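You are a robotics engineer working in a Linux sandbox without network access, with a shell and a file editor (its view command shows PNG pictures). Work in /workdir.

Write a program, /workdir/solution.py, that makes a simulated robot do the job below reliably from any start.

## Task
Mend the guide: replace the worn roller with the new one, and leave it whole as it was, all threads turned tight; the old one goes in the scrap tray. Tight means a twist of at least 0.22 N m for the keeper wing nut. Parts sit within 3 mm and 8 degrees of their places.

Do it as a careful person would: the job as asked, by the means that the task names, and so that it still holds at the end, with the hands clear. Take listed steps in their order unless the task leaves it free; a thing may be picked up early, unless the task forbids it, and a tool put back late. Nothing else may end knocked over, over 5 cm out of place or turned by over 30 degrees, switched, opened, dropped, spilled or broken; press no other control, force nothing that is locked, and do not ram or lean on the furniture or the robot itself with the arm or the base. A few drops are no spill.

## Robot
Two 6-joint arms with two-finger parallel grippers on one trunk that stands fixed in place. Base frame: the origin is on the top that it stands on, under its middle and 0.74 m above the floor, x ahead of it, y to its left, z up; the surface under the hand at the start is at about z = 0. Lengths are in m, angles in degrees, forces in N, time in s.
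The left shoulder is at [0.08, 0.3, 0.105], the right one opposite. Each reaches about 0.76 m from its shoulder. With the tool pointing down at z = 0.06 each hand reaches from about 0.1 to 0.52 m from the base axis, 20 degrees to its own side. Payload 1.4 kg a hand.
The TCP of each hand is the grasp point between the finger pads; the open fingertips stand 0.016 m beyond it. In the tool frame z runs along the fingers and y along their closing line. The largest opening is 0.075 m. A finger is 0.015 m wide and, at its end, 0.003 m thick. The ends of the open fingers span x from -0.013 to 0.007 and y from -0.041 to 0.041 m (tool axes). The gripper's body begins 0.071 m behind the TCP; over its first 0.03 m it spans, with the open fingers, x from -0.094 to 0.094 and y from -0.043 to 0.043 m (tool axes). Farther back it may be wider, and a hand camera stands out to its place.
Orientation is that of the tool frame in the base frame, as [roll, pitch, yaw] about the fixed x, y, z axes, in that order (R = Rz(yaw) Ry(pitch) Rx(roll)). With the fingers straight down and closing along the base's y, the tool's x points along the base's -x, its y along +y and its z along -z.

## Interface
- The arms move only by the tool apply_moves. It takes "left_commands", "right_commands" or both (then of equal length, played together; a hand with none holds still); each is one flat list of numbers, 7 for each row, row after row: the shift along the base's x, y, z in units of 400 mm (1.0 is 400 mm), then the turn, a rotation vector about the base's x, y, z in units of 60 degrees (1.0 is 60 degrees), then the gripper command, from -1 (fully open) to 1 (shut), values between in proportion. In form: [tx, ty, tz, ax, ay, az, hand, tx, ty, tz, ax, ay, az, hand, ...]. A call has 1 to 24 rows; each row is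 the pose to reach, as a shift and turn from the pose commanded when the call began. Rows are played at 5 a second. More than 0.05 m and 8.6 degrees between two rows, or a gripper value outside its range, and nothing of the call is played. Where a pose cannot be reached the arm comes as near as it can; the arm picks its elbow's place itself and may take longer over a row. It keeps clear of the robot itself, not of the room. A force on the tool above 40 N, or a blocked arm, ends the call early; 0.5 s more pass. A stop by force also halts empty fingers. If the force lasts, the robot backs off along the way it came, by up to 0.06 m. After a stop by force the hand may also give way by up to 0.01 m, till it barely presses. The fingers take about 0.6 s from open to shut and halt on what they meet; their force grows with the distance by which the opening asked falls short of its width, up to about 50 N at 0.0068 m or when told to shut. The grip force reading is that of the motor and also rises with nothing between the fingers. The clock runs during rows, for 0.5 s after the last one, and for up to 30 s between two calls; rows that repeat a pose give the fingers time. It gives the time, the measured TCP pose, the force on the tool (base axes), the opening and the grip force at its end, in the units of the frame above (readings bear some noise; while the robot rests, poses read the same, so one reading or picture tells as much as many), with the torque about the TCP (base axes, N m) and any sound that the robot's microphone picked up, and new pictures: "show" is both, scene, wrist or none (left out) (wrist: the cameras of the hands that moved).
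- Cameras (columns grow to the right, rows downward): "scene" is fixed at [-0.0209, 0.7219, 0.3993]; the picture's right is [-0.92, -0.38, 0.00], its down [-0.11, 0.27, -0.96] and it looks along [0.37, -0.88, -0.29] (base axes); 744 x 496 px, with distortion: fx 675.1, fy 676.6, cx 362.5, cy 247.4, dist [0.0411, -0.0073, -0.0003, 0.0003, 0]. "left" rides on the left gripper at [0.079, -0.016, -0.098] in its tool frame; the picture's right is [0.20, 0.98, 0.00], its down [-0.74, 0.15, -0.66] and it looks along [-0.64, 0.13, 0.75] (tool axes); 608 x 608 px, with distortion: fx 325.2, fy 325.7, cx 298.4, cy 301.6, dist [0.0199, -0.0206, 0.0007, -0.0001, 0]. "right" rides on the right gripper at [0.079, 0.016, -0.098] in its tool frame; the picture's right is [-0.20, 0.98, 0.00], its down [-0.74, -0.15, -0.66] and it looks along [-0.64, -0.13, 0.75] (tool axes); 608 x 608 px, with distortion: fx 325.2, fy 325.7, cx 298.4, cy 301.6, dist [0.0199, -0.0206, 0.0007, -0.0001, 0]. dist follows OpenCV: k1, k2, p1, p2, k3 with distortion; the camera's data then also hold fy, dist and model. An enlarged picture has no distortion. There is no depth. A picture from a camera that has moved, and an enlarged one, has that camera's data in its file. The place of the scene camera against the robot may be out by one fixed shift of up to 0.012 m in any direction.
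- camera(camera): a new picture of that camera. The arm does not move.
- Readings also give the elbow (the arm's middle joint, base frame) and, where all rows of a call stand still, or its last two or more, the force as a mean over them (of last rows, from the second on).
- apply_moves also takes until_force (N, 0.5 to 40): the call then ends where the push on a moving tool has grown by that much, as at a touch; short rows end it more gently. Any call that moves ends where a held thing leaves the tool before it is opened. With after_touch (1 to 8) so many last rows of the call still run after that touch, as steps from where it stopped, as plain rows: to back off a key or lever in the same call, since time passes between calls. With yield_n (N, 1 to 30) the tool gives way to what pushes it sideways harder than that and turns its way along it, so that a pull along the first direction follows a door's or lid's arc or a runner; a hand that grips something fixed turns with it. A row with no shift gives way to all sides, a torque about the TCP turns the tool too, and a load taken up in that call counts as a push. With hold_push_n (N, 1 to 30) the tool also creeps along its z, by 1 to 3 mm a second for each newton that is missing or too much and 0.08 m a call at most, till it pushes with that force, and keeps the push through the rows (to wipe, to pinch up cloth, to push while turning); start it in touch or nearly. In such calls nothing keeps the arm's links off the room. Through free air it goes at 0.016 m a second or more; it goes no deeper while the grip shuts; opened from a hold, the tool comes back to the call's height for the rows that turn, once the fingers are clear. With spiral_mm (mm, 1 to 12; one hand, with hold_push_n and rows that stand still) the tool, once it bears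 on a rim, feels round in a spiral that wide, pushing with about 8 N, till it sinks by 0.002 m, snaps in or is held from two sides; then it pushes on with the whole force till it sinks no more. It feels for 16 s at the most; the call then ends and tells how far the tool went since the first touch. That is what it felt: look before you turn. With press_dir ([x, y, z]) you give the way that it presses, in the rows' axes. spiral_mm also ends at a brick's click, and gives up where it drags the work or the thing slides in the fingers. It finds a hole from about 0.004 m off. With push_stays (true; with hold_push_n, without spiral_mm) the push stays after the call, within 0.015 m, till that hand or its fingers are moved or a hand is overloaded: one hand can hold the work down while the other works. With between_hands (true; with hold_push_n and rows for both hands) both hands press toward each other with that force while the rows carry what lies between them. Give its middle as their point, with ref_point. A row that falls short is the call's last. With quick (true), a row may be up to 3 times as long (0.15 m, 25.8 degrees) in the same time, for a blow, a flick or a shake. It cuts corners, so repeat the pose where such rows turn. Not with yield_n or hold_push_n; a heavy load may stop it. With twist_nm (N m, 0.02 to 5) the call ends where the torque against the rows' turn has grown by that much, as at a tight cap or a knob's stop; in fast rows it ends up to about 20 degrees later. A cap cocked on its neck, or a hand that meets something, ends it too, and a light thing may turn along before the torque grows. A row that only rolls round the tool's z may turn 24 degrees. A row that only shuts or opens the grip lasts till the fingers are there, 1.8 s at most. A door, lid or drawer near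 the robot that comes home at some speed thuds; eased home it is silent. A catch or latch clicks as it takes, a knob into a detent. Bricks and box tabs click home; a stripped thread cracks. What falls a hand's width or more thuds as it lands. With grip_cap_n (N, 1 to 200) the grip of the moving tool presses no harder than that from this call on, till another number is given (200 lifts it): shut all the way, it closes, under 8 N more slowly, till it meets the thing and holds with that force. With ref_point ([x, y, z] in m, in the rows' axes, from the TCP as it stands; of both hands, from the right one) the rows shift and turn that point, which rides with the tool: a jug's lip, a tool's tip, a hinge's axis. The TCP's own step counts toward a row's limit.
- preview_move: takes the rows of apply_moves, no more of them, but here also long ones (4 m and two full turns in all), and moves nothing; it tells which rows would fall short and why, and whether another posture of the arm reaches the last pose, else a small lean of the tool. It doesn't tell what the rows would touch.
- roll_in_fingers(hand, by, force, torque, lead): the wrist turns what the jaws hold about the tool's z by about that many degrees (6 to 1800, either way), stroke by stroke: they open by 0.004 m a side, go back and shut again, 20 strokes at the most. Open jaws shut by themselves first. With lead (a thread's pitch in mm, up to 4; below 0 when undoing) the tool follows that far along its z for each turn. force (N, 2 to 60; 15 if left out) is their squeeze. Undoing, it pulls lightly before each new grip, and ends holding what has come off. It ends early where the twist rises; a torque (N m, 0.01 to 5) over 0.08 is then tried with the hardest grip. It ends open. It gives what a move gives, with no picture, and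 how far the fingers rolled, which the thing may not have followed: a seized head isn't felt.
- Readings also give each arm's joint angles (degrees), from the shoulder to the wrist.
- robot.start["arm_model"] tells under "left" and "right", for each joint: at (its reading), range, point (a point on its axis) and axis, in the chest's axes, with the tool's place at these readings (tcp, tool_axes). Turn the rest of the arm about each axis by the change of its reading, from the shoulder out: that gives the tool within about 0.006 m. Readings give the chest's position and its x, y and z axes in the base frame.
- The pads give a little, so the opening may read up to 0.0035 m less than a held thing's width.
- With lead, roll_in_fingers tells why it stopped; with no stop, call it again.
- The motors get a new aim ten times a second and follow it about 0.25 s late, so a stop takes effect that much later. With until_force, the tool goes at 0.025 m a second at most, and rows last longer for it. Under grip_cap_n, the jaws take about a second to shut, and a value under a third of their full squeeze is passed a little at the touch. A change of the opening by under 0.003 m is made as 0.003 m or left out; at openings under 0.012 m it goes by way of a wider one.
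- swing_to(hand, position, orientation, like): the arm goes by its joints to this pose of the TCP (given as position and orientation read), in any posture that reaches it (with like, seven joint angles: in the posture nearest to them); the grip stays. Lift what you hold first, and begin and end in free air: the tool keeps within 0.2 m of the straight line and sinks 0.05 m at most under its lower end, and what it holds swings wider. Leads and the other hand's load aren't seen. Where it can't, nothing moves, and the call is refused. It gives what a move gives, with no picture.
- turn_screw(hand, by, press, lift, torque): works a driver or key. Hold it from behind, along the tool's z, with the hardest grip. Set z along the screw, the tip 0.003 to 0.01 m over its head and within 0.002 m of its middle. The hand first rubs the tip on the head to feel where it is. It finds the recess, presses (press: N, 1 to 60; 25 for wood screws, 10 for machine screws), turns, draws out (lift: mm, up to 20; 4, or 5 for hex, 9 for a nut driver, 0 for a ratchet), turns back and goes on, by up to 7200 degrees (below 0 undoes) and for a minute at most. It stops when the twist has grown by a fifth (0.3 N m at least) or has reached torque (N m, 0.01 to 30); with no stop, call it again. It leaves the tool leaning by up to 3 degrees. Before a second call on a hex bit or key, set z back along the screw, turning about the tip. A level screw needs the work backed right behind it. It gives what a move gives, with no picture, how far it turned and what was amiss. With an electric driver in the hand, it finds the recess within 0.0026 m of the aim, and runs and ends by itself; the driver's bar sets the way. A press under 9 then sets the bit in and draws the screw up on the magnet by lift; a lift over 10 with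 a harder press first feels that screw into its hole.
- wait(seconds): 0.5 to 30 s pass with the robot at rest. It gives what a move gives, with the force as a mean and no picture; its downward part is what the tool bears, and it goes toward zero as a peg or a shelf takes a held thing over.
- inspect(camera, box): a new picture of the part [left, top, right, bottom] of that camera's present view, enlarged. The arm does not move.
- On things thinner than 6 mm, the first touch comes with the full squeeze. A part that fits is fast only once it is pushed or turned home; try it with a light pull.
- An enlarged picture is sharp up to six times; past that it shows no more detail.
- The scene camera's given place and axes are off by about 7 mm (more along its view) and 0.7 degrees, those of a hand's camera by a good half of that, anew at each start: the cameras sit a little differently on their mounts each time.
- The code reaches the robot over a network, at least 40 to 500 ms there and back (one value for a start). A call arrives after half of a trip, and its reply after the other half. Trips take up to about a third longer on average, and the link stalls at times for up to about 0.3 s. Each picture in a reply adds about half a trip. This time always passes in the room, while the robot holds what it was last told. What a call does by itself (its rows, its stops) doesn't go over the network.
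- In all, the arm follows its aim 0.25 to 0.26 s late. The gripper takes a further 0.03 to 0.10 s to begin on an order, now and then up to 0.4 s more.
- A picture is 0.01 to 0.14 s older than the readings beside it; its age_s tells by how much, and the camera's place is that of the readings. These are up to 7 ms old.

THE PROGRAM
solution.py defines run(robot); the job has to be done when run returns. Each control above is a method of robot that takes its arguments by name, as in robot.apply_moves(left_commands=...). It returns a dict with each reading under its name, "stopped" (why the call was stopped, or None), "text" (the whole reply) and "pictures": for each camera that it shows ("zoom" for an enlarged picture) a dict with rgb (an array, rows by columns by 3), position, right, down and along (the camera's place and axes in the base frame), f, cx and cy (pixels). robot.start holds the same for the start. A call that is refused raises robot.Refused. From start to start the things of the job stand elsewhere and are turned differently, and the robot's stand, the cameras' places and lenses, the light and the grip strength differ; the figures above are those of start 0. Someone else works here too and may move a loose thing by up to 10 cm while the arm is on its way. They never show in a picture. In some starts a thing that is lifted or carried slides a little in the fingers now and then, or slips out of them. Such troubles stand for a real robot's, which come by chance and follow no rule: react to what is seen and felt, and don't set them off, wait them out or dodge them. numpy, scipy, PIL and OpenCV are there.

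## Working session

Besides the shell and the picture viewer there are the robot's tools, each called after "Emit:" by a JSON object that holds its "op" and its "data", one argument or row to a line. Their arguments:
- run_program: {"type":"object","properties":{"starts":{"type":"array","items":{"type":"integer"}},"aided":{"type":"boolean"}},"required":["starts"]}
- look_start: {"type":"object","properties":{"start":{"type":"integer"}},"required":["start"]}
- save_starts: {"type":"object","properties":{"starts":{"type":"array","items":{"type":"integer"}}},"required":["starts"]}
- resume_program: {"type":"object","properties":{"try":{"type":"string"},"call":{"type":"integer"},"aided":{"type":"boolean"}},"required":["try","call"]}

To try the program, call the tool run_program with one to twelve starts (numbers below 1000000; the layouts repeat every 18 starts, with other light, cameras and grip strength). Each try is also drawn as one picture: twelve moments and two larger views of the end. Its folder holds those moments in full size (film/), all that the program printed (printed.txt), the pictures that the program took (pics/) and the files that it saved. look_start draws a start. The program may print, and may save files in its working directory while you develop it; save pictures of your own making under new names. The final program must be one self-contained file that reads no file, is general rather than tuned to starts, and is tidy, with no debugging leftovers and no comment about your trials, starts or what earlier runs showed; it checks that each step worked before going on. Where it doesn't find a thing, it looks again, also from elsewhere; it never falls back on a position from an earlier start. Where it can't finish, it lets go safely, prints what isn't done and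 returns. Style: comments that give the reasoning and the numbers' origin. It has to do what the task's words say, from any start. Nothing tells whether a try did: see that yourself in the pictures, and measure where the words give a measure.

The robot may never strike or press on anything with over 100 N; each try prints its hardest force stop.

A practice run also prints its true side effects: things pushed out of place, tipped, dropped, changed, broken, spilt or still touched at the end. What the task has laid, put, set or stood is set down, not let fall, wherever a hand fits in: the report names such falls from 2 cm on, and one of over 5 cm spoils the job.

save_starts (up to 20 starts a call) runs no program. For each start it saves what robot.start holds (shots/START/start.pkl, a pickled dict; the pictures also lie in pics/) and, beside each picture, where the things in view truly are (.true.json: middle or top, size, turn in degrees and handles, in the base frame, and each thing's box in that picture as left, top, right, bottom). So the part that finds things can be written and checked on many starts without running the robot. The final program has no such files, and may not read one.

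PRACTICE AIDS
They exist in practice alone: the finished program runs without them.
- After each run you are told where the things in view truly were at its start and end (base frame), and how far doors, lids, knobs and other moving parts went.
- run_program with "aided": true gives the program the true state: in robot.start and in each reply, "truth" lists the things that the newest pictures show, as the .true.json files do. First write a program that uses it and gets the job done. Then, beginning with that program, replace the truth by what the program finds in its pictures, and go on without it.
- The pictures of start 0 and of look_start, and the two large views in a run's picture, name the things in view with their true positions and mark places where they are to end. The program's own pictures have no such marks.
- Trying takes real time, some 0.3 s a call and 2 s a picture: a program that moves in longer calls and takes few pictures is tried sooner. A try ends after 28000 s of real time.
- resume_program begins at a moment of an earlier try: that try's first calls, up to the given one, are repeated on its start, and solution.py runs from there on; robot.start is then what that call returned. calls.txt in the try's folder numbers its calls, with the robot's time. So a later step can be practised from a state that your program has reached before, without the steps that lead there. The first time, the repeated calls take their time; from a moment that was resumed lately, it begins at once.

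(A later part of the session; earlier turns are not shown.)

Emit:
{"op": "run_program", "data": {
  "starts": [4,5,0,1,11,13],
  "aided": true
}}

```text
start 4: the program ran to its end; ended at 215 s after 78 calls; force stops 0; side effects: none; picture: runs/012_start4/film.png
truly, at the start (base frame, m): new roller middle [0.221, -0.152, 0.032], turned -36.0 degrees; new roller middle [0.34, 0.031, 0.052], turned -90.0 degrees; keeper plate middle [0.34, 0.075, 0.088], turned -90.0 degrees; spacer collar middle [0.34, 0.119, 0.096], turned -90.0 degrees; spacer collar middle [0.34, 0.031, 0.096], turned -90.0 degrees; keeper wing nut middle [0.34, 0.119, 0.111], turned -90.0 degrees; keeper wing nut middle [0.34, 0.031, 0.111], turned -90.0 degrees; worn roller middle [0.34, 0.119, 0.052], turned -90.0 degrees; guide scrap top [0.4, -0.16, 0.014], turned -90.0 degrees; scrap tray middle [0.4, -0.16, 0.024], turned -90.0 degrees; guide bracket middle [0.345, 0.075, 0.062], turned -90.0 degrees; gate guide kitting board middle [0.325, 0.075, 0.008], turned -90.0 degrees; guide leaflet middle [0.593, 0.059, 0.133], turned -91.0 degrees; green work t-shirt middle [0.293, 0.642, 0.044], its own corners (two of the hem, then the upper outer ends) [[0.387, 0.65, 0.003], [0.283, 0.624, 0.002], [0.374, 0.771, 0.012], [0.362, 0.583, 0.001]], the middle of its top edge [0.183, 0.674, 0.005], 12% lying open
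truly, at the end (base frame, m): bronze washer middle [0.341, 0.119, 0.078], turned -91.0 degrees; bronze washer middle [0.34, 0.031, 0.078], turned -91.0 degrees; new roller middle [0.221, -0.152, 0.032], turned -36.0 degrees; new roller middle [0.34, 0.031, 0.052], turned -91.0 degrees; keeper plate middle [0.34, 0.075, 0.088], turned -91.0 degrees; spacer collar middle [0.341, 0.119, 0.096], turned -91.0 degrees; spacer collar middle [0.34, 0.031, 0.096], turned -91.0 degrees; keeper wing nut middle [0.341, 0.119, 0.111], turned -139.0 degrees; keeper wing nut middle [0.34, 0.031, 0.111], turned -91.0 degrees; worn roller middle [0.341, 0.119, 0.052], turned -91.0 degrees; guide scrap top [0.4, -0.16, 0.014], turned -90.0 degrees; guide bracket middle [0.345, 0.075, 0.062], turned -91.0 degrees; gate guide kitting board middle [0.325, 0.075, 0.008], turned -90.0 degrees; scrap tray middle [0.4, -0.16, 0.024], turned -90.0 degrees; guide leaflet middle [0.593, 0.059, 0.133], turned -91.0 degrees

start 5: the program ran to its end; ended at 242 s after 83 calls; force stops 0; side effects: none; picture: runs/012_start5/film.png
truly, at the start (base frame, m): bronze washer middle [0.34, 0.119, 0.026], turned -90.0 degrees; bronze washer middle [0.34, 0.031, 0.026], turned -90.0 degrees; bronze washer middle [0.34, 0.119, 0.078], turned -90.0 degrees; bronze washer middle [0.34, 0.031, 0.078], turned -90.0 degrees; new roller middle [0.214, -0.09, 0.032], turned -56.0 degrees; new roller middle [0.34, 0.031, 0.052], turned -90.0 degrees; keeper plate middle [0.34, 0.075, 0.088], turned -90.0 degrees; spacer collar middle [0.34, 0.119, 0.096], turned -90.0 degrees; spacer collar middle [0.34, 0.031, 0.096], turned -90.0 degrees; keeper wing nut middle [0.34, 0.119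, 0.111], turned -90.0 degrees; keeper wing nut middle [0.34, 0.031, 0.111], turned -90.0 degrees; worn roller middle [0.34, 0.119, 0.052], turned -90.0 degrees; guide scrap top [0.4, -0.16, 0.014], turned -90.0 degrees; scrap tray middle [0.4, -0.16, 0.024], turned -90.0 degrees; guide bracket middle [0.345, 0.075, 0.062], turned -90.0 degrees; gate guide kitting board middle [0.325, 0.075, 0.008], turned -90.0 degrees
truly, at the end (base frame, m): bronze washer middle [0.341, 0.119, 0.026], turned -91.0 degrees; bronze washer middle [0.34, 0.031, 0.026], turned -91.0 degrees; bronze washer middle [0.341, 0.119, 0.078], turned -91.0 degrees; bronze washer middle [0.34, 0.031, 0.078], turned -91.0 degrees; new roller middle [0.34, 0.031, 0.052], turned -91.0 degrees; keeper plate middle [0.34, 0.075, 0.088], turned -91.0 degrees; spacer collar middle [0.341, 0.119, 0.096], turned -91.0 degrees; spacer collar middle [0.34, 0.031, 0.096], turned -91.0 degrees; keeper wing nut middle [0.341, 0.119, 0.111], turned -91.0 degrees; keeper wing nut middle [0.34, 0.031, 0.111], turned -136.0 degrees; worn roller middle [0.341, 0.119, 0.052], turned -91.0 degrees; guide scrap top [0.4, -0.16, 0.014], turned -90.0 degrees; guide bracket middle [0.345, 0.075, 0.062], turned -91.0 degrees; gate guide kitting board middle [0.325, 0.075, 0.008], turned -90.0 degrees; scrap tray middle [0.4, -0.16, 0.024], turned -90.0 degrees; guide leaflet middle [0.59, 0.075, 0.133], turned -90.0 degrees

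start 0: the program ran to its end; ended at 493 s after 205 calls; force stops 0; side effects: none; picture: runs/012_start0/film.png
truly, at the start (base frame, m): bronze washer middle [0.34, 0.119, 0.026], turned -90.0 degrees; bronze washer middle [0.34, 0.031, 0.026], turned -90.0 degrees; bronze washer middle [0.34, 0.119, 0.078], turned -90.0 degrees; bronze washer middle [0.34, 0.031, 0.078], turned -90.0 degrees; new roller middle [0.253, -0.154, 0.032], turned -54.0 degrees; new roller middle [0.34, 0.031, 0.052], turned -90.0 degrees; keeper plate middle [0.34, 0.075, 0.088], turned -90.0 degrees; spacer collar middle [0.34, 0.119, 0.096], turned -90.0 degrees; spacer collar middle [0.34, 0.031, 0.096], turned -90.0 degrees; keeper wing nut middle [0.34, 0.119, 0.111], turned -90.0 degrees; keeper wing nut middle [0.34, 0.031, 0.111], turned -90.0 degrees; worn roller middle [0.34, 0.119, 0.052], turned -90.0 degrees; guide scrap top [0.4, -0.16, 0.014], turned -90.0 degrees; scrap tray middle [0.4, -0.16, 0.024], turned -90.0 degrees; guide bracket middle [0.345, 0.075, 0.062], turned -90.0 degrees; gate guide kitting board middle [0.325, 0.075, 0.008], turned -90.0 degrees
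truly, at the end (base frame, m): bronze washer middle [0.34, 0.119, 0.026], turned -90.0 degrees; bronze washer middle [0.34, 0.031, 0.026], turned -90.0 degrees; bronze washer middle [0.34, 0.119, 0.078], turned -90.0 degrees; bronze washer middle [0.34, 0.031, 0.078], turned -90.0 degrees; new roller middle [0.253, -0.154, 0.032], turned -54.0 degrees; new roller middle [0.34, 0.031, 0.052], turned -90.0 degrees; keeper plate middle [0.34, 0.075, 0.088], turned -90.0 degrees; spacer collar middle [0.34, 0.119, 0.096], turned -90.0 degrees; spacer collar middle [0.34, 0.031, 0.096], turned -90.0 degrees; keeper wing nut middle [0.34, 0.119, 0.111], turned 128.0 degrees; keeper wing nut middle [0.34, 0.031, 0.111], turned -90.0 degrees; worn roller middle [0.34, 0.119, 0.052], turned -90.0 degrees; guide scrap top [0.4, -0.16, 0.014], turned -90.0 degrees; scrap tray middle [0.4, -0.16, 0.024], turned -90.0 degrees; guide bracket middle [0.345, 0.075, 0.062], turned -90.0 degrees; gate guide kitting board middle [0.325, 0.075, 0.008], turned -90.0 degrees

start 1: the program ran to its end; ended at 1049 s after 387 calls; force stops 0; side effects: none; picture: runs/012_start1/film.png
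truly, at the start (base frame, m): new roller middle [0.235, -0.2, 0.032], turned 125.0 degrees; new roller middle [0.39, -0.019, 0.052], turned -90.0 degrees; keeper plate middle [0.39, 0.025, 0.088], turned -90.0 degrees; spacer collar middle [0.39, 0.069, 0.096], turned -90.0 degrees; spacer collar middle [0.39, -0.019, 0.096], turned -90.0 degrees; keeper wing nut middle [0.39, 0.069, 0.111], turned -90.0 degrees; keeper wing nut middle [0.39, -0.019, 0.111], turned -90.0 degrees; worn roller middle [0.39, 0.069, 0.052], turned -90.0 degrees; guide scrap top [0.373, -0.201, 0.014], turned 6.0 degrees; scrap tray middle [0.373, -0.201, 0.024], turned 6.0 degrees; guide bracket middle [0.395, 0.025, 0.062], turned -90.0 degrees; gate guide kitting board middle [0.375, 0.025, 0.008], turned -90.0 degrees; green work t-shirt middle [0.343, 0.592, 0.044], its own corners (two of the hem, then the upper outer ends) [[0.437, 0.6, 0.003], [0.333, 0.574, 0.002], [0.424, 0.721, 0.012], [0.412, 0.533, 0.001]], the middle of its top edge [0.233, 0.624, 0.005], 12% lying open; guide leaflet middle [0.648, 0.039, 0.133], turned -89.0 degrees
truly, at the end (base frame, m): bronze washer middle [0.39, 0.069, 0.078], turned -90.0 degrees; bronze washer middle [0.39, -0.019, 0.078], turned -90.0 degrees; new roller middle [0.235, -0.2, 0.032], turned 125.0 degrees; new roller middle [0.39, -0.019, 0.052], turned -90.0 degrees; keeper plate middle [0.39, 0.025, 0.088], turned -90.0 degrees; spacer collar middle [0.39, 0.069, 0.096], turned -90.0 degrees; spacer collar middle [0.389, -0.018, 0.096], turned -91.0 degrees; keeper wing nut middle [0.39, 0.069, 0.111], turned -90.0 degrees; keeper wing nut middle [0.378, -0.112, 0.018], turned 47.0 degrees; worn roller middle [0.39, 0.069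, 0.052], turned -90.0 degrees; guide scrap top [0.373, -0.201, 0.014], turned 6.0 degrees; scrap tray middle [0.373, -0.201, 0.024], turned 6.0 degrees; guide bracket middle [0.395, 0.025, 0.062], turned -90.0 degrees; green work t-shirt middle [0.343, 0.592, 0.044], its own corners (two of the hem, then the upper outer ends) [[0.437, 0.6, 0.003], [0.333, 0.574, 0.002], [0.424, 0.721, 0.012], [0.412, 0.533, 0.001]], the middle of its top edge [0.233, 0.624, 0.005], 12% lying open; gate guide kitting board middle [0.375, 0.025, 0.008], turned -90.0 degrees; guide leaflet middle [0.648, 0.039, 0.133], turned -89.0 degrees
Trying again: the wing nut slipped out of the fingers.
Trying again: the wing nut is nowhere to be seen.
Trying again: the wing nut is nowhere to be seen.
Trying again: the wing nut is nowhere to be seen.
Trying again: the wing nut is nowhere to be seen.
Not done 4 fasten

start 11: the program ran to its end; ended at 982 s after 368 calls; force stops 0; side effects: none; picture: runs/012_start11/film.png
truly, at the start (base frame, m): new roller middle [0.24, -0.05, 0.032], turned -141.0 degrees; new roller middle [0.39, 0.031, 0.052], turned -90.0 degrees; keeper plate middle [0.39, 0.075, 0.088], turned -90.0 degrees; spacer collar middle [0.39, 0.119, 0.096], turned -90.0 degrees; spacer collar middle [0.39, 0.031, 0.096], turned -90.0 degrees; keeper wing nut middle [0.39, 0.119, 0.111], turned -90.0 degrees; keeper wing nut middle [0.39, 0.031, 0.111], turned -90.0 degrees; worn roller middle [0.39, 0.119, 0.052], turned -90.0 degrees; guide scrap top [0.45, -0.16, 0.014], turned -90.0 degrees; scrap tray middle [0.45, -0.16, 0.024], turned -90.0 degrees; guide bracket middle [0.395, 0.075, 0.062], turned -90.0 degrees; gate guide kitting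 board middle [0.375, 0.075, 0.008], turned -90.0 degrees; green work t-shirt middle [0.343, 0.642, 0.044], its own corners (two of the hem, then the upper outer ends) [[0.437, 0.65, 0.003], [0.333, 0.624, 0.002], [0.424, 0.771, 0.012], [0.412, 0.583, 0.001]], the middle of its top edge [0.233, 0.674, 0.005], 12% lying open; guide leaflet middle [0.644, 0.003, 0.133], turned -91.0 degrees
truly, at the end (base frame, m): bronze washer middle [0.39, 0.119, 0.078], turned -90.0 degrees; bronze washer middle [0.39, 0.031, 0.078], turned -90.0 degrees; new roller middle [0.24, -0.05, 0.032], turned -141.0 degrees; new roller middle [0.39, 0.031, 0.052], turned -90.0 degrees; keeper plate middle [0.39, 0.075, 0.088], turned -90.0 degrees; spacer collar middle [0.39, 0.119, 0.096], turned -90.0 degrees; spacer collar middle [0.39, 0.03, 0.096], turned -90.0 degrees; keeper wing nut middle [0.39, 0.119, 0.111], turned -90.0 degrees; keeper wing nut middle [0.36, 0.008, 0.03], turned 92.0 degrees; worn roller middle [0.39, 0.119, 0.052], turned -90.0 degrees; guide scrap top [0.45, -0.16, 0.014], turned -90.0 degrees; guide bracket middle [0.395, 0.075, 0.062], turned -90.0 degrees; gate guide kitting board middle [0.375, 0.075, 0.008], turned -90.0 degrees; scrap tray middle [0.45, -0.16, 0.024], turned -90.0 degrees; green work t-shirt middle [0.343, 0.642, 0.044], its own corners (two of the hem, then the upper outer ends) [[0.437, 0.65, 0.003], [0.333, 0.624, 0.002], [0.424, 0.771, 0.012], [0.412, 0.583, 0.001]], the middle of its top edge [0.233, 0.674, 0.005], 12% lying open; guide leaflet middle [0.644, 0.003, 0.133], turned -91.0 degrees
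Trying again: the wing nut slipped out of the fingers.
Trying again: the wing nut is nowhere to be seen.
Trying again: the wing nut is nowhere to be seen.
Trying again: the wing nut is nowhere to be seen.
Trying again: the wing nut is nowhere to be seen.
Not done 4 fasten

start 13: the program ran to its end; ended at 493 s after 203 calls; force stops 0; side effects: none; picture: runs/012_start13/film.png
truly, at the start (base frame, m): bronze washer middle [0.39, 0.219, 0.026], turned -90.0 degrees; bronze washer middle [0.39, 0.131, 0.026], turned -90.0 degrees; bronze washer middle [0.39, 0.219, 0.078], turned -90.0 degrees; bronze washer middle [0.39, 0.131, 0.078], turned -90.0 degrees; new roller middle [0.26, -0.01, 0.032], turned -99.0 degrees; new roller middle [0.39, 0.131, 0.052], turned -90.0 degrees; keeper plate middle [0.39, 0.175, 0.088], turned -90.0 degrees; spacer collar middle [0.39, 0.219, 0.096], turned -90.0 degrees; spacer collar middle [0.39, 0.131, 0.096], turned -90.0 degrees; keeper wing nut middle [0.39, 0.219, 0.111], turned -90.0 degrees; keeper wing nut middle [0.39, 0.131, 0.111], turned -90.0 degrees; worn roller middle [0.39, 0.219, 0.052], turned -90.0 degrees; guide scrap top [0.45, -0.06, 0.014], turned -90.0 degrees; guide bracket middle [0.395, 0.175, 0.062], turned -90.0 degrees; gate guide kitting board middle [0.375, 0.175, 0.008], turned -90.0 degrees; scrap tray middle [0.45, -0.06, 0.024], turned -90.0 degrees
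truly, at the end (base frame, m): bronze washer middle [0.39, 0.219, 0.026], turned -90.0 degrees; bronze washer middle [0.39, 0.131, 0.026], turned -90.0 degrees; bronze washer middle [0.39, 0.219, 0.078], turned -90.0 degrees; bronze washer middle [0.39, 0.131, 0.078], turned -90.0 degrees; new roller middle [0.26, -0.01, 0.032], turned -99.0 degrees; new roller middle [0.39, 0.131, 0.052], turned -90.0 degrees; keeper plate middle [0.39, 0.175, 0.088], turned -90.0 degrees; spacer collar middle [0.39, 0.219, 0.096], turned -90.0 degrees; spacer collar middle [0.391, 0.131, 0.096], turned -91.0 degrees; keeper wing nut middle [0.39, 0.219, 0.111], turned -90.0 degrees; keeper wing nut middle [0.39, 0.131, 0.111], turned 133.0 degrees; worn roller middle [0.39, 0.219, 0.052], turned -90.0 degrees; guide scrap top [0.45, -0.06, 0.014], turned -90.0 degrees; guide bracket middle [0.395, 0.175, 0.062], turned -90.0 degrees; gate guide kitting board middle [0.375, 0.175, 0.008], turned -90.0 degrees; scrap tray middle [0.45, -0.06, 0.024], turned -90.0 degrees
```

```bash
cd /workdir
grep -v "fit guide" runs/012_start4/log.txt | cut -c1-230
```

```text
=== 0 find the guide #0 t0 real 0
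SURVEY #0 t0
  WAKE #0 t0 left
    wake tip [339.2 300.5 163.8] miss [-0.8 0.5 -1.2 | 0.1 0.2 -0.1] #1 t 5 F [0.0, 0.1, 0.2] M [-0.03, -0.02, -0.04] gap 75.0 gf 0
    fingers True [-1.9 4.2 1.8 | -0.1 -0.4 -0.1]
  settle tip [286.4 154.2 165.4] miss [0.4 0.0 0.4 | -0.0 -0.0 -0.1] #3 t 11 F [-0.9, -0.2, -0.4] M [0.01, -0.02, 0.02] gap 75.0 gf 0 sag [0. 0. 0. 0. 0. 0.]
  settle tip [-29.4 20.5 149.4] miss [0.6 0.5 -0.6 | 0.0 0.3 0.3] #5 t 21 F [0.4, 0.7, 0.1] M [0.0, -0.01, 0.03] gap 75.0 gf 0 sag [ 0. -0.  0. -0.  0.  0.]
  settle tip [-30.0 19.4 149.7] miss [-0.0 -0.6 -0.3 | 0.0 -0.1 0.1] #7 t 27 F [0.4, -0.6, 0.7] M [0.01, 0.0, 0.01] gap 75.0 gf 0 sag [ 0.1 -0.1  0.1 -0.   0.   0. ]
  settle tip [-30.2 20.8 149.9] miss [-0.2 0.8 -0.1 | 0.0 -0.1 0.1] #9 t 33 F [0.1, 0.7, 0.0] M [0.01, -0.01, 0.04] gap 75.0 gf 0 sag [ 0.  -0.1  0.1 -0.   0.  -0. ]
play_steps rows 1 yaw -36.7 lag [-0.1 0.7 -0.0 | 0.0 -0.1 0.1] #11 t 35 F [-0.6, 0.0, -0.3] M [0.0, 0.03, 0.05] gap 75.0 gf 0 
=== 1 torque #11 t35 real 53
APPROACH #11 t35 wing nut 0
  settle tip [0.6 44.3 130.6] miss [0.2 0.6 0.0 | -0.0 -0.1 -0.2] #12 t 39 F [0.3, -0.7, -0.1] M [0.02, 0.02, -0.02] gap 62.0 gf 0 sag [ 0. -0.  0. -0. -0. -0.]
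  fit nut #14 0.79 n206 moved [-0.2 0.2 0.2 | 0.1 0.2 0.3] (-0.2 44.2 100.2 yaw -89.7 tilt 0.2) true mid [0.0 44.0 111.0] yaw -90 tilt 0 err [-0.2 0.1 0.2]
  slide tip [0.0 43.9 105.5] miss [0.0 -0.1 0.8 | 0.1 -0.3 0.0] #15 t 44 F [0.9, -0.2, 0.2] M [-0.01, 0.01, -0.02] gap 62.0 gf 0
settle tip [0.6 44.1 103.8] miss [0.6 0.1 -0.9 | 0.1 0.1 0.0] #16 t 48 F [-0.3, -0.6, -0.4] M [0.0, 0.01, 0.01] gap 62.0 gf 0 sag [ 0.1 -0.  -0.   0.   0.   0. ]
fit nut #18 0.84 n198 moved [-0.1 0.4 0.1 | 0.1 0.0 -0.2] (-0.1 44.4 100.4 yaw -90.0 tilt 0.1) true mid [0.0 44.0 111.0] yaw -90 tilt 0 err [-0.1 0.4 0.4]
turn rows 8 yaw 55.8 lag [0.1 1.8 -0.1 | 0.6 -0.9 -5.0] #19 t 54 F [-0.6, 2.2, -1.9] M [0.06, 0.08, -0.06] gap 16.9 gf 12 
settle tip [-0.1 45.0 106.0] miss [-0.1 1.0 0.6 | 0.2 0.2 0.0] #20 t 60 F [-0.6, 0.5, -0.7] M [-0.01, 0.0, 0.0] gap 62.0 gf 0 sag [ 0.1 -0.1  0.   0.  -0.   0. ]
fit nut #22 0.83 n189 moved [0.2 0.3 -0.1 | 0.0 -0.0 -17.7] (0.2 44.3 100.8 yaw 38.1 tilt 0.0) true mid [0.0 44.0 111.0] yaw 38 tilt 0 err [0.1 0.3 0.8]
settle tip [-1.3 43.3 105.3] miss [-1.3 -0.7 0.0 | -0.0 -0.1 -0.2] #23 t 67 F [-0.4, 0.9, -0.5] M [-0.02, 0.0, -0.04] gap 62.0 gf 0 sag [ 0.1 -0.1  0.1 -0.1 -0.   0.1]
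turn rows 4 yaw -26.4 lag [-1.9 -0.2 -0.1 | 0.3 1.2 4.8] #24 t 69 F [0.9, -1.6, 1.7] M [0.08, 0.01, 0.04] gap 17.8 gf 17 
settle tip [-0.1 43.5 105.4] miss [-0.1 -0.5 0.3 | -0.1 0.0 -0.1] #25 t 73 F [-1.0, 0.3, 0.3] M [0.0, -0.01, -0.02] gap 61.6 gf 0 sag [ 0.  -0.  -0.  -0.1 -0.   0.1]
fit nut #27 0.84 n195 moved [-0.4 0.1 -0.0 | 0.1 0.1 -2.1] (-0.4 44.1 100.5 yaw -28.5 tilt 0.1) true mid [0.0 44.0 111.0] yaw -29 tilt 0 err [-0.3 0.1 0.5]
   ! call 28 stopped in row 15 (left hand): the torque grew by the amount asked; the commanded pose is now the measured one ['stopped in row 15 (left hand): the torque grew by the amount asked; the commanded pose is now the measur
turn rows 24 yaw -79.0 lag [0.0 0.0 0.0 | 0.0 0.0 0.0] #28 t 81 F [0.4, -0.3, 0.1] M [0.02, -0.11, -0.09] gap 17.4 gf 59 {'twist_nm': 0.1}
wait [0.02, -0.08, -0.13]
settle tip [-1.0 44.5 103.1] miss [-1.0 0.5 -1.7 | 0.3 0.2 1.2] #30 t 87 F [-0.6, 0.3, -0.3] M [-0.01, -0.04, 0.01] gap 61.6 gf 0 sag [ 0.  -0.   0.  -0.1 -0.   0.1]
fit nut #32 0.81 n193 moved [-0.2 0.4 -0.0 | 0.1 0.1 -2.3] (-0.2 44.4 100.3 yaw -81.3 tilt 0.1) true mid [0.0 44.0 111.0] yaw -81 tilt 0 err [-0.1 0.4 0.3]
   ! call 33 stopped in row 4 (left hand): the torque grew by the amount asked; the commanded pose is now the measured one ['stopped in row 4 (left hand): the torque grew by the amount asked; the commanded pose is now the measured
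turn rows 25 yaw -83.0 lag [0.0 0.0 0.0 | 0.0 0.0 0.0] #33 t 91 F [0.7, -0.1, -0.5] M [0.04, 0.06, -0.1] gap 17.4 gf 59 {'twist_nm': 0.15}
wait [0.0, 0.07, -0.09]
settle tip [0.5 43.3 104.7] miss [0.5 -0.7 -0.1 | 0.1 -0.1 0.4] #35 t 97 F [-0.1, 0.3, 0.2] M [0.0, -0.02, -0.03] gap 62.3 gf 0 sag [-0.  -0.  -0.2  0.1 -0.2 -0.6]
fit nut #37 0.83 n194 moved [-0.1 0.4 0.0 | 0.1 0.0 -3.2] (-0.1 44.4 100.4 yaw -86.2 tilt 0.1) true mid [0.0 44.0 111.0] yaw -86 tilt 0 err [-0.1 0.4 0.4]
   ! call 38 stopped in row 4 (left hand): the torque grew by the amount asked; the commanded pose is now the measured one ['stopped in row 4 (left hand): the torque grew by the amount asked; the commanded pose is now the measured
turn rows 25 yaw -87.3 lag [0.0 0.0 0.0 | 0.0 0.0 0.0] #38 t 101 F [0.2, 0.6, 0.1] M [-0.01, -0.06, -0.09] gap 17.4 gf 59 {'twist_nm': 0.22}
wait [0.03, -0.04, -0.06]
settle tip [-0.6 43.8 104.1] miss [-0.6 -0.2 -0.8 | 0.1 0.1 0.4] #40 t 106 F [1.0, -1.4, 1.3] M [-0.01, -0.02, 0.01] gap 62.3 gf 0 sag [-0.1 -0.1 -0.1  0.1 -0.2 -0.7]
fit nut #42 0.83 n193 moved [-0.1 0.4 0.0 | 0.1 0.0 -3.5] (-0.1 44.4 100.4 yaw -90.8 tilt 0.1) true mid [0.0 44.0 111.0] yaw -91 tilt 0 err [-0.1 0.4 0.4]
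   ! call 43 stopped in row 4 (left hand): the torque grew by the amount asked; the commanded pose is now the measured one ['stopped in row 4 (left hand): the torque grew by the amount asked; the commanded pose is now the measured
turn rows 23 yaw -90.8 lag [0.0 0.0 0.0 | 0.0 0.0 0.0] #43 t 111 F [0.1, 0.0, 0.4] M [-0.04, -0.07, -0.15] gap 17.4 gf 59 {'twist_nm': 0.3}
wait [0.0, -0.03, -0.12]
settle tip [0.4 43.9 104.6] miss [0.4 -0.1 -0.3 | -0.0 0.1 0.7] #45 t 117 F [-0.8, -0.3, 0.4] M [0.01, -0.03, 0.03] gap 62.0 gf 0 sag [-0.1 -0.1 -0.2  0.1 -0.3 -0.8]
fit nut #47 0.84 n194 moved [-0.1 0.5 0.0 | 0.0 0.0 -2.7] (-0.1 44.5 100.4 yaw -93.5 tilt 0.0) true mid [0.0 44.0 111.0] yaw -94 tilt 0 err [-0.1 0.5 0.4]
   ! call 48 stopped in row 18 (left hand): the torque grew by the amount asked; the commanded pose is now the measured one ['stopped in row 18 (left hand): the torque grew by the amount asked; the commanded pose is now the measur
turn rows 22 yaw -120.2 lag [0.0 0.0 0.0 | 0.0 0.0 0.0] #48 t 125 F [1.0, -0.8, 0.2] M [0.12, 0.39, 0.06] gap 16.3 gf 59 {'twist_nm': 0.4}
wait [0.12, 0.21, 0.01]
settle tip [-2.0 44.9 104.6] miss [-2.0 0.9 -0.2 | -0.0 0.4 -0.8] #50 t 132 F [-0.4, 0.7, 0.1] M [-0.01, 0.01, 0.01] gap 61.8 gf 0 sag [-0.1 -0.1 -0.1  0.1 -0.3 -1. ]
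fit nut #52 0.82 n196 moved [-0.1 -0.2 -0.3 | 0.1 0.4 22.5] (-0.1 43.8 100.1 yaw -97.6 tilt 0.4) true mid [0.0 44.0 111.0] yaw -98 tilt 0 err [-0.0 -0.2 0.1]
settle tip [0.6 43.2 104.9] miss [0.6 -0.8 0.3 | 0.2 -0.0 -0.3] #53 t 140 F [0.0, 0.2, -1.1] M [-0.03, -0.03, 0.01] gap 61.8 gf 0 sag [-0.  -0.  -0.3  0.1 -0.1 -0.5]
   ! call 54 stopped in row 19 (left hand): the torque grew by the amount asked; the commanded pose is now the measured one ['stopped in row 19 (left hand): the torque grew by the amount asked; the commanded pose is now the measur
turn rows 20 yaw -126.8 lag [0.0 0.0 0.0 | 0.0 0.0 0.0] #54 t 146 F [0.8, -1.1, 0.1] M [0.2, 0.25, 0.06] gap 16.3 gf 59 {'twist_nm': 0.6}
wait [0.18, 0.25, 0.06]
settle tip [-1.3 44.2 104.5] miss [-1.3 0.2 0.0 | -0.2 0.2 -0.4] #56 t 153 F [1.0, -0.2, 0.5] M [0.02, -0.01, 0.01] gap 62.3 gf 0 sag [-0.  -0.1 -0.2  0.  -0.2 -0.5]
fit nut #58 0.81 n196 moved [-0.1 -0.2 0.1 | 0.1 0.4 22.7] (-0.1 43.8 100.1 yaw -104.1 tilt 0.4) true mid [0.0 44.0 111.0] yaw -104 tilt 0 err [-0.0 -0.2 0.1]
turn rows 26 yaw 19.2 lag [-1.4 -1.7 0.1 | -0.6 1.0 9.3] #60 t 163 F [-1.7, -1.2, 1.8] M [-0.28, -0.55, 1.46] gap 17.4 gf 59 {'twist_nm': 0.8}
wait [-0.19, -0.5, 1.33]
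settle tip [-0.1 43.6 104.5] miss [-0.1 -0.4 0.0 | -0.2 0.0 -0.2] #62 t 169 F [0.3, -0.4, 1.0] M [-0.02, -0.02, 0.01] gap 62.0 gf 0 sag [-0.  -0.1 -0.2  0.  -0.1 -0.3]
fit nut #64 0.78 n188 moved [-0.1 -0.1 0.3 | 0.1 0.3 29.9] (-0.1 43.9 100.3 yaw 49.1 tilt 0.3) true mid [1.0 44.0 111.0] yaw -131 tilt 0 err [-1.1 -0.1 0.3]
settle tip [-0.6 44.4 104.9] miss [-0.6 0.4 0.1 | -0.0 0.0 -0.1] #65 t 175 F [0.2, -0.2, -0.1] M [0.02, 0.03, 0.02] gap 62.0 gf 0 sag [-0.  -0.  -0.3  0.1 -0.  -0.3]
   ! call 66 stopped in row 19 (left hand): the torque grew by the amount asked; the commanded pose is now the measured one ['stopped in row 19 (left hand): the torque grew by the amount asked; the commanded pose is now the measur
turn rows 26 yaw 25.4 lag [0.0 0.0 0.0 | 0.0 0.0 0.0] #66 t 180 F [-0.8, 1.5, 1.5] M [-0.26, -0.2, 0.27] gap 16.5 gf 59 {'twist_nm': 1.1}
wait [-0.01, -0.14, 0.23]
settle tip [-0.5 44.1 103.6] miss [-0.5 0.1 -1.1 | 0.2 0.2 -1.2] #68 t 186 F [0.6, -0.2, 0.5] M [0.0, 0.02, -0.02] gap 62.3 gf 0 sag [-0.   0.  -0.3  0.1  0.  -0.2]
fit nut #70 0.78 n195 moved [-0.1 -0.2 0.1 | 0.1 0.2 23.2] (-0.1 43.8 100.3 yaw 48.7 tilt 0.3) true mid [1.0 44.0 111.0] yaw -132 tilt 0 err [-1.1 -0.2 0.3]
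settle tip [0.4 43.4 104.1] miss [0.4 -0.6 -0.7 | 0.0 0.1 -0.7] #71 t 192 F [0.5, -0.1, -0.1] M [0.03, 0.02, -0.04] gap 62.3 gf 0 sag [-0.  -0.1 -0.3  0.1  0.   0.1]
turn rows 26 yaw 7.9 lag [-1.5 -0.3 0.5 | -0.6 1.5 9.3] #73 t 201 F [-1.2, 1.0, 1.5] M [-0.48, -0.28, 1.39] gap 18.9 gf 59 {'twist_nm': 1.5}
settle tip [-0.8 43.8 104.5] miss [-0.8 -0.2 -0.1 | 0.1 0.1 -0.6] #74 t 205 F [0.7, 0.0, -0.5] M [0.02, 0.02, 0.02] gap 61.6 gf 0 sag [-0.  -0.1 -0.3  0.1  0.   0.3]
fit nut #76 0.79 n186 moved [-0.2 -0.0 0.1 | 0.1 0.2 33.8] (-0.2 44.0 100.2 yaw 41.7 tilt 0.2) true mid [0.2 43.9 111.0] yaw -139 tilt 0 err [-0.3 0.0 0.2]
settle tip [-0.1 44.0 104.6] miss [-0.1 -0.0 -0.1 | -0.0 0.1 -0.4] #77 t 212 F [0.2, -0.9, 1.3] M [0.05, 0.01, -0.01] gap 61.6 gf 0 sag [-0.1 -0.1 -0.3  0.1  0.   0.4]
slide tip [0.3 43.9 136.7] miss [0.4 -0.1 2.1 | -0.4 -0.5 -0.2] #78 t 215 F [-0.1, 0.1, 0.0] M [0.03, -0.05, 0.02] gap 39.6 gf 0
=== end #78 t215 real 547
```

```bash
cd /workdir; grep -E "^(turn|wait|===|   !)|fit nut" runs/012_start5/log.txt | cut -c1-230; for s in 0 1 11 13; do grep "===" runs/012_start$s/log.txt; done
```

```text
=== 0 find the guide #0 t0 real 0
=== 1 torque #11 t35 real 54
  fit nut #14 0.82 n187 moved [-0.3 0.3 0.4 | 0.0 0.0 0.1] (-0.3 -43.7 100.4 yaw -89.9 tilt 0.1) true mid [0.0 -44.0 111.0] yaw -90 tilt 0 err [-0.3 0.3 0.4]
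fit nut #18 0.88 n199 moved [-0.1 0.3 -0.1 | -0.1 0.0 -0.1] (-0.1 -43.7 100.3 yaw -90.0 tilt 0.1) true mid [0.0 -44.0 111.0] yaw -90 tilt 0 err [-0.1 0.3 0.3]
turn rows 7 yaw 43.0 lag [0.6 1.3 -0.8 | 0.4 -0.9 -5.1] #19 t 53 F [-1.2, 2.4, 0.2] M [0.01, 0.0, -0.07] gap 17.0 gf 11 
fit nut #22 0.80 n190 moved [0.1 0.2 -0.2 | -0.0 -0.2 -18.5] (0.1 -43.8 100.5 yaw 24.5 tilt 0.2) true mid [0.0 -44.0 111.0] yaw 24 tilt 0 err [0.0 0.2 0.5]
turn rows 4 yaw -39.3 lag [-2.0 0.3 -0.2 | 0.3 1.1 4.6] #24 t 68 F [0.5, -2.5, 2.8] M [0.06, 0.0, 0.07] gap 17.9 gf 18 
fit nut #27 0.89 n199 moved [-0.3 0.2 0.2 | 0.0 0.0 -1.4] (-0.3 -43.8 100.5 yaw -40.6 tilt 0.0) true mid [0.0 -44.0 111.0] yaw -41 tilt 0 err [-0.3 0.2 0.5]
   ! call 28 stopped in row 19 (left hand): the torque grew by the amount asked; the commanded pose is now the measured one ['stopped in row 19 (left hand): the torque grew by the amount asked; the commanded pose is now the measur
turn rows 24 yaw -106.2 lag [0.0 0.0 0.0 | 0.0 0.0 0.0] #28 t 82 F [0.6, -0.1, 0.0] M [0.0, 0.02, -0.08] gap 17.0 gf 11 {'twist_nm': 0.1}
wait [0.06, -0.01, -0.06]
fit nut #32 0.89 n195 moved [0.0 0.2 -0.0 | -0.1 0.0 23.8] (0.0 -43.8 100.2 yaw -82.4 tilt 0.1) true mid [0.0 -44.0 111.0] yaw -82 tilt 0 err [0.0 0.3 0.2]
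   ! call 34 stopped in row 5 (left hand): the torque grew by the amount asked; the commanded pose is now the measured one ['stopped in row 5 (left hand): the torque grew by the amount asked; the commanded pose is now the measured
turn rows 26 yaw -85.5 lag [0.0 0.0 0.0 | 0.0 0.0 0.0] #34 t 95 F [-0.3, 0.4, -0.4] M [-0.01, 0.08, -0.04] gap 17.5 gf 59 {'twist_nm': 0.15}
wait [0.0, 0.09, -0.08]
fit nut #38 0.88 n199 moved [-0.0 0.3 0.1 | -0.1 0.1 -0.6] (-0.0 -43.7 100.3 yaw -86.1 tilt 0.1) true mid [0.0 -44.0 111.0] yaw -86 tilt 0 err [-0.0 0.3 0.3]
   ! call 39 stopped in row 5 (left hand): the torque grew by the amount asked; the commanded pose is now the measured one ['stopped in row 5 (left hand): the torque grew by the amount asked; the commanded pose is now the measured
turn rows 25 yaw -90.0 lag [0.0 0.0 0.0 | 0.0 0.0 0.0] #39 t 105 F [0.1, 0.6, 0.5] M [-0.03, 0.04, -0.07] gap 17.5 gf 59 {'twist_nm': 0.22}
wait [0.05, 0.06, -0.08]
fit nut #43 0.89 n198 moved [-0.0 0.3 0.1 | -0.1 -0.0 -0.1] (-0.0 -43.7 100.3 yaw -90.1 tilt 0.1) true mid [0.0 -44.0 111.0] yaw -90 tilt 0 err [-0.0 0.3 0.3]
   ! call 44 stopped in row 16 (left hand): the torque grew by the amount asked; the commanded pose is now the measured one ['stopped in row 16 (left hand): the torque grew by the amount asked; the commanded pose is now the measur
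turn rows 25 yaw -114.7 lag [0.0 0.0 0.0 | 0.0 0.0 0.0] #44 t 118 F [-1.7, -0.4, 0.5] M [0.02, -0.02, 0.05] gap 16.3 gf 59 {'twist_nm': 0.3}
wait [0.01, 0.06, -0.01]
fit nut #49 0.88 n195 moved [0.0 0.2 0.0 | -0.0 -0.0 21.9] (0.0 -43.8 100.2 yaw -92.8 tilt 0.1) true mid [0.0 -44.0 111.0] yaw -93 tilt 0 err [0.0 0.2 0.2]
   ! call 51 stopped in row 17 (left hand): the torque grew by the amount asked; the commanded pose is now the measured one ['stopped in row 17 (left hand): the torque grew by the amount asked; the commanded pose is now the measur
turn rows 25 yaw -120.1 lag [0.0 0.0 0.0 | 0.0 0.0 0.0] #51 t 139 F [0.4, 0.1, 0.1] M [0.13, 0.12, 0.05] gap 16.3 gf 59 {'twist_nm': 0.4}
wait [0.15, 0.19, 0.06]
fit nut #55 0.81 n183 moved [-0.7 -0.3 -0.2 | -0.2 0.2 23.2] (-0.7 -44.3 100.0 yaw -96.9 tilt 0.3) true mid [0.0 -44.0 111.0] yaw -97 tilt 0 err [-0.6 -0.2 -0.0]
   ! call 57 stopped in row 20 (left hand): the torque grew by the amount asked; the commanded pose is now the measured one ['stopped in row 20 (left hand): the torque grew by the amount asked; the commanded pose is now the measur
turn rows 25 yaw -127.8 lag [0.0 0.0 0.0 | 0.0 0.0 0.0] #57 t 160 F [0.8, -1.1, -0.1] M [0.12, 0.23, 0.03] gap 16.3 gf 59 {'twist_nm': 0.6}
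wait [0.03, 0.24, 0.04]
fit nut #61 0.83 n188 moved [0.1 0.1 -0.5 | -0.1 0.7 23.7] (0.1 -43.9 99.5 yaw -104.1 tilt 0.7) true mid [0.0 -44.0 111.0] yaw -104 tilt 0 err [0.2 0.2 -0.5]
   ! call 63 stopped in row 20 (left hand): the torque grew by the amount asked; the commanded pose is now the measured one ['stopped in row 20 (left hand): the torque grew by the amount asked; the commanded pose is now the measur
turn rows 23 yaw -133.4 lag [0.0 0.0 0.0 | 0.0 0.0 0.0] #63 t 180 F [2.1, -0.8, -0.2] M [0.08, 0.19, 0.14] gap 16.3 gf 59 {'twist_nm': 0.8}
wait [-0.06, 0.14, 0.12]
fit nut #67 0.85 n194 moved [0.1 0.1 -0.3 | -0.2 0.8 23.5] (0.1 -43.9 99.7 yaw -109.8 tilt 0.8) true mid [0.0 -44.0 111.0] yaw -110 tilt 0 err [0.2 0.1 -0.3]
turn rows 20 yaw -142.0 lag [-1.1 -0.5 -1.4 | 0.2 0.9 6.8] #69 t 201 F [0.8, -3.0, 0.4] M [0.5, 0.36, 1.03] gap 16.7 gf 59 {'twist_nm': 1.1}
wait [0.47, 0.41, 0.95]
fit nut #73 0.84 n192 moved [-0.3 -0.1 0.2 | -0.0 0.9 24.0] (-0.3 -44.1 100.2 yaw -117.9 tilt 0.9) true mid [-1.0 -44.0 111.0] yaw -118 tilt 0 err [0.8 -0.1 0.2]
turn rows 26 yaw 9.5 lag [-1.6 -0.6 -1.0 | -0.2 1.6 10.8] #77 t 226 F [-1.6, -0.6, 1.6] M [-0.36, -0.38, 1.64] gap 19.6 gf 59 {'twist_nm': 1.5}
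fit nut #80 0.83 n185 moved [-0.4 -0.1 0.3 | 0.2 0.3 34.9] (-0.4 -44.1 100.4 yaw 44.4 tilt 0.3) true mid [0.8 -44.1 111.0] yaw -136 tilt 0 err [-1.1 -0.0 0.4]
=== end #83 t242 real 602
=== 0 find the guide #0 t0 real 0
=== 1 unscrew #11 t32 real 47
=== 2 collar off #93 t226 real 484
=== 3 collar on #108 t256 real 532
=== 4 fasten #124 t286 real 590
=== 5 draw the hands back #203 t486 real 1079
=== end #205 t493 real 1084
=== 0 find the guide #0 t0 real 0
=== 1 unscrew #11 t37 real 56
=== 2 collar off #110 t341 real 580
=== 3 collar on #126 t383 real 651
=== 4 fasten #148 t442 real 757
=== 0 find the guide #0 t0 real 0
=== 1 unscrew #11 t36 real 52
=== 2 collar off #107 t317 real 568
=== 3 collar on #121 t350 real 626
=== 4 fasten #141 t403 real 726
=== 0 find the guide #0 t0 real 0
=== 1 unscrew #11 t31 real 46
=== 2 collar off #89 t218 real 476
=== 3 collar on #107 t259 real 534
=== 4 fasten #125 t296 real 590
=== 5 draw the hands back #202 t487 real 1005
=== end #203 t493 real 1009
```

```bash
cd /workdir; c() { sed -e 's/ M \[[^]]*\]//' -e 's/ sag \[.*//' | cut -c1-200; }; awk '/=== 2/,/SEARCH/' runs/012_start1/log.txt | c | head -90
```

```text
=== 2 collar off #110 t341 real 580
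TAKE #110 t341 left collar
  settle tip [1.4 -44.0 126.5] miss [1.4 -0.0 1.5 | 0.1 -0.1 0.0] #111 t 346 F [2.5, -1.7, 1.4] gap 36.1 gf 0
  fit guide #113 0.55 n159 moved [-0.1 0.8 -0.2 | -0.2 0.1 0.1]
  fit collar #113 0.72 n117 moved [-0.2 0.3 0.4 | 0.0 0.0 -0.0] (-0.2 -43.7 92.4 yaw -0.0 tilt 0.0) true mid [0.0 -44.0 96.0] yaw -90 tilt 0 err [-0.2 0.3 0.4]
  slide tip [0.3 -43.6 97.4] miss [0.5 0.2 2.0 | -0.2 -0.4 -0.1] #114 t 352 F [0.0, 0.2, 0.3] gap 36.1 gf 0
  take tip [-0.4 -44.0 98.0] miss [-0.2 -0.3 2.5 | -0.5 -0.7 0.2] #115 t 355 F [1.2, -0.5, 0.4] gap 36.1 gf 0
  take tip [0.4 -44.2 96.1] miss [0.6 -0.4 0.6 | -0.4 -0.7 0.1] #116 t 359 F [-0.1, -0.3, 0.7] gap 36.1 gf 0
  take rows 0 yaw 0.1 lag [0.1 -0.5 1.5 | -0.4 -0.7 0.1] #117 t 360 F [0.4, 0.9, -0.6] gap 21.7 gf 53 
  LIFT #117 t360 left collar
    slide tip [-1.0 -43.7 129.5] miss [-1.1 0.6 1.9 | -0.7 -0.5 -0.1] #118 t 364 F [-1.4, 0.8, -1.0] gap 21.7 gf 54
SET_DOWN #118 t364 left (-15.0 195.0 10.0 yaw -13.8 tilt 0.0)
  settle tip [-15.2 194.6 32.4] miss [-0.5 -0.4 1.9 | -0.4 -1.1 -0.3] #120 t 372 F [-1.1, 0.0, -1.4] gap 21.7 gf 53
  fit collar #121 0.68 n122 moved [-0.4 0.4 -0.1 | 0.1 0.0 0.0] (-16.1 195.3 27.8 yaw -13.9 tilt 1.0) true mid [-12.0 194.0 30.0] yaw -104 tilt 1 err [-4.2 1.3 1.8]
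  slide tip [-13.0 195.0 15.6] miss [1.3 0.5 6.0 | -0.2 -0.7 0.2] #122 t 376 F [-1.0, 0.6, 1.9] gap 21.7 gf 53
  LET_GO #122 t376 left 0.017
    let_go rows 1 yaw -13.8 lag [0.1 0.1 0.2 | -0.0 0.0 0.0] #123 t 378 F [-0.8, 0.1, -0.2] gap 21.7 gf 53 
    slide tip [-11.4 194.9 32.0] miss [1.5 -0.2 -0.9 | -0.0 -0.1 0.1] #124 t 381 F [0.9, 0.1, 0.5] gap 35.7 gf 0
  fit collar #125 0.68 n128 moved [0.4 0.6 1.5 | 0.3 0.1 0.0] (-13.3 196.1 11.5 yaw -13.8 tilt 0.3) true mid [-9.0 194.0 14.0] yaw -104 tilt 0 err [-4.3 2.0 1.5]
play_steps rows 1 yaw -13.7 lag [1.5 -0.3 -0.9 | -0.0 -0.1 0.1] #126 t 383 F [1.6, 0.1, 1.0] gap 35.7 gf 0 
=== 3 collar on #126 t383 real 651
TAKE #126 t383 left collar
  settle tip [-12.6 195.5 31.7] miss [0.7 -0.5 0.1 | 0.0 -0.2 -0.0] #127 t 387 F [-0.5, 0.8, -0.4] gap 35.7 gf 0
  fit collar #128 0.71 n128 moved [-0.3 -0.5 -0.3 | 0.1 0.1 0.0] (-13.5 195.5 11.2 yaw -13.6 tilt 0.4) true mid [-9.0 194.0 14.0] yaw -104 tilt 0 err [-4.5 1.5 1.2]
  slide tip [-14.0 196.1 16.1] miss [-0.4 0.6 1.9 | -0.2 -0.2 0.1] #129 t 391 F [-0.2, 0.8, -0.1] gap 35.7 gf 0
  take tip [-12.6 195.7 15.0] miss [0.9 0.2 0.8 | -0.0 -0.2 0.2] #130 t 395 F [-0.5, -0.1, -0.7] gap 35.7 gf 0
  take rows 0 yaw -13.6 lag [0.7 -0.2 0.8 | -0.0 -0.2 0.1] #131 t 396 F [0.5, 0.6, 0.7] gap 21.7 gf 53 
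  LIFT #131 t396 left collar
THREAD_ON #131 t396 left (0.0 -44.0 92.0 yaw 0.0 tilt 0.0)
  settle tip [-2.0 -43.2 120.1] miss [-2.8 0.8 -5.7 | 0.6 0.2 0.3] #133 t 404 F [-0.7, 1.1, -1.2] gap 21.7 gf 53
  settle tip [2.6 -45.2 132.2] miss [1.8 -1.2 6.4 | -0.6 -0.5 0.0] #134 t 408 F [-0.7, 0.4, -1.4] gap 21.7 gf 53
  settle tip [0.7 -43.5 126.7] miss [-0.1 0.5 0.9 | -0.1 -0.0 -0.1] #135 t 412 F [-0.2, 0.6, 0.2] gap 21.7 gf 53
  fit guide #137 0.49 n114 moved [-0.4 0.1 -0.4 | -0.2 0.0 -0.0]
  fit collar #137 0.70 n114 moved [-0.0 0.2 0.3 | -0.1 -3.0 0.0] (0.0 -43.2 123.2 yaw -0.1 tilt 3.1) true mid [0.0 -43.0 127.0] yaw -90 tilt 3 err [-0.2 -0.2 0.2]
  settle tip [-0.1 -42.5 117.1] miss [-1.1 1.8 -3.4 | 0.5 0.5 -0.2] #138 t 418 F [-0.4, 1.1, -2.5] gap 21.7 gf 52
  settle tip [2.7 -45.3 119.6] miss [1.7 -1.1 -0.9 | 0.0 -0.0 -0.3] #139 t 421 F [2.6, -1.6, 0.4] gap 21.7 gf 53
  settle tip [1.3 -45.7 125.1] miss [0.3 -1.4 4.6 | -0.5 -0.4 0.2] #140 t 425 F [0.5, -1.5, 0.6] gap 21.7 gf 53
  settle tip [1.0 -43.8 117.3] miss [0.0 0.4 -3.2 | 0.3 0.4 -0.1] #141 t 428 F [0.9, -2.4, 0.7] gap 21.7 gf 53
  PASS_LEDGE #141 t428 left (-2.6 -44.3 131.9 yaw -180.0 tilt 160.8) (-2.6 -44.3 126.9 yaw -180.0 tilt 160.8)
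    slide tip [-0.1 -44.3 110.2] miss [-1.1 -0.0 -1.3 | 0.0 0.2 -0.1] #142 t 431 F [-0.7, -0.9, -1.1] gap 21.7 gf 53
  -> True
  slide tip [-0.8 -43.8 95.6] miss [-1.8 0.5 3.1 | -0.5 -0.2 -0.2] #143 t 434 F [1.5, -1.3, 1.7] gap 21.7 gf 53
LET_GO #143 t434 left 0.028
  let_go rows 1 yaw -0.2 lag [-0.3 -0.3 0.2 | -0.0 0.0 -0.1] #144 t 435 F [1.5, -2.2, 0.4] gap 21.7 gf 53 
  slide tip [0.4 -45.1 127.6] miss [1.4 -1.0 3.8 | -0.6 -0.3 -0.2] #145 t 438 F [0.9, -0.1, -0.1] gap 35.7 gf 0
fit guide #147 0.53 n166 moved [-0.6 -0.1 -0.2 | -0.2 0.1 -0.1]
fit collar #147 0.73 n120 moved [-0.8 0.7 0.4 | 0.1 -0.0 0.0] (-0.8 -43.3 92.4 yaw 0.0 tilt 0.1) true mid [-1.0 -43.0 96.0] yaw -91 tilt 0 err [0.2 -0.3 0.4]
play_steps rows 1 yaw -0.4 lag [1.2 -0.9 3.8 | -0.5 -0.3 -0.3] #148 t 442 F [-0.3, 0.7, 0.9] gap 35.7 gf 0 
=== 4 fasten #148 t442 real 757
TAKE #148 t442 left wing nut
  SEARCH #148 t442 wing nut
```

```bash
cd /workdir; c() { sed -e 's/ M \[[^]]*\]//' -e 's/ sag \[.*//' | cut -c1-200; }; awk '/=== 4/,/SEARCH/' runs/012_start11/log.txt | c | head -40
```

```text
=== 4 fasten #141 t403 real 726
TAKE #141 t403 left wing nut
  SEARCH #141 t403 wing nut
```

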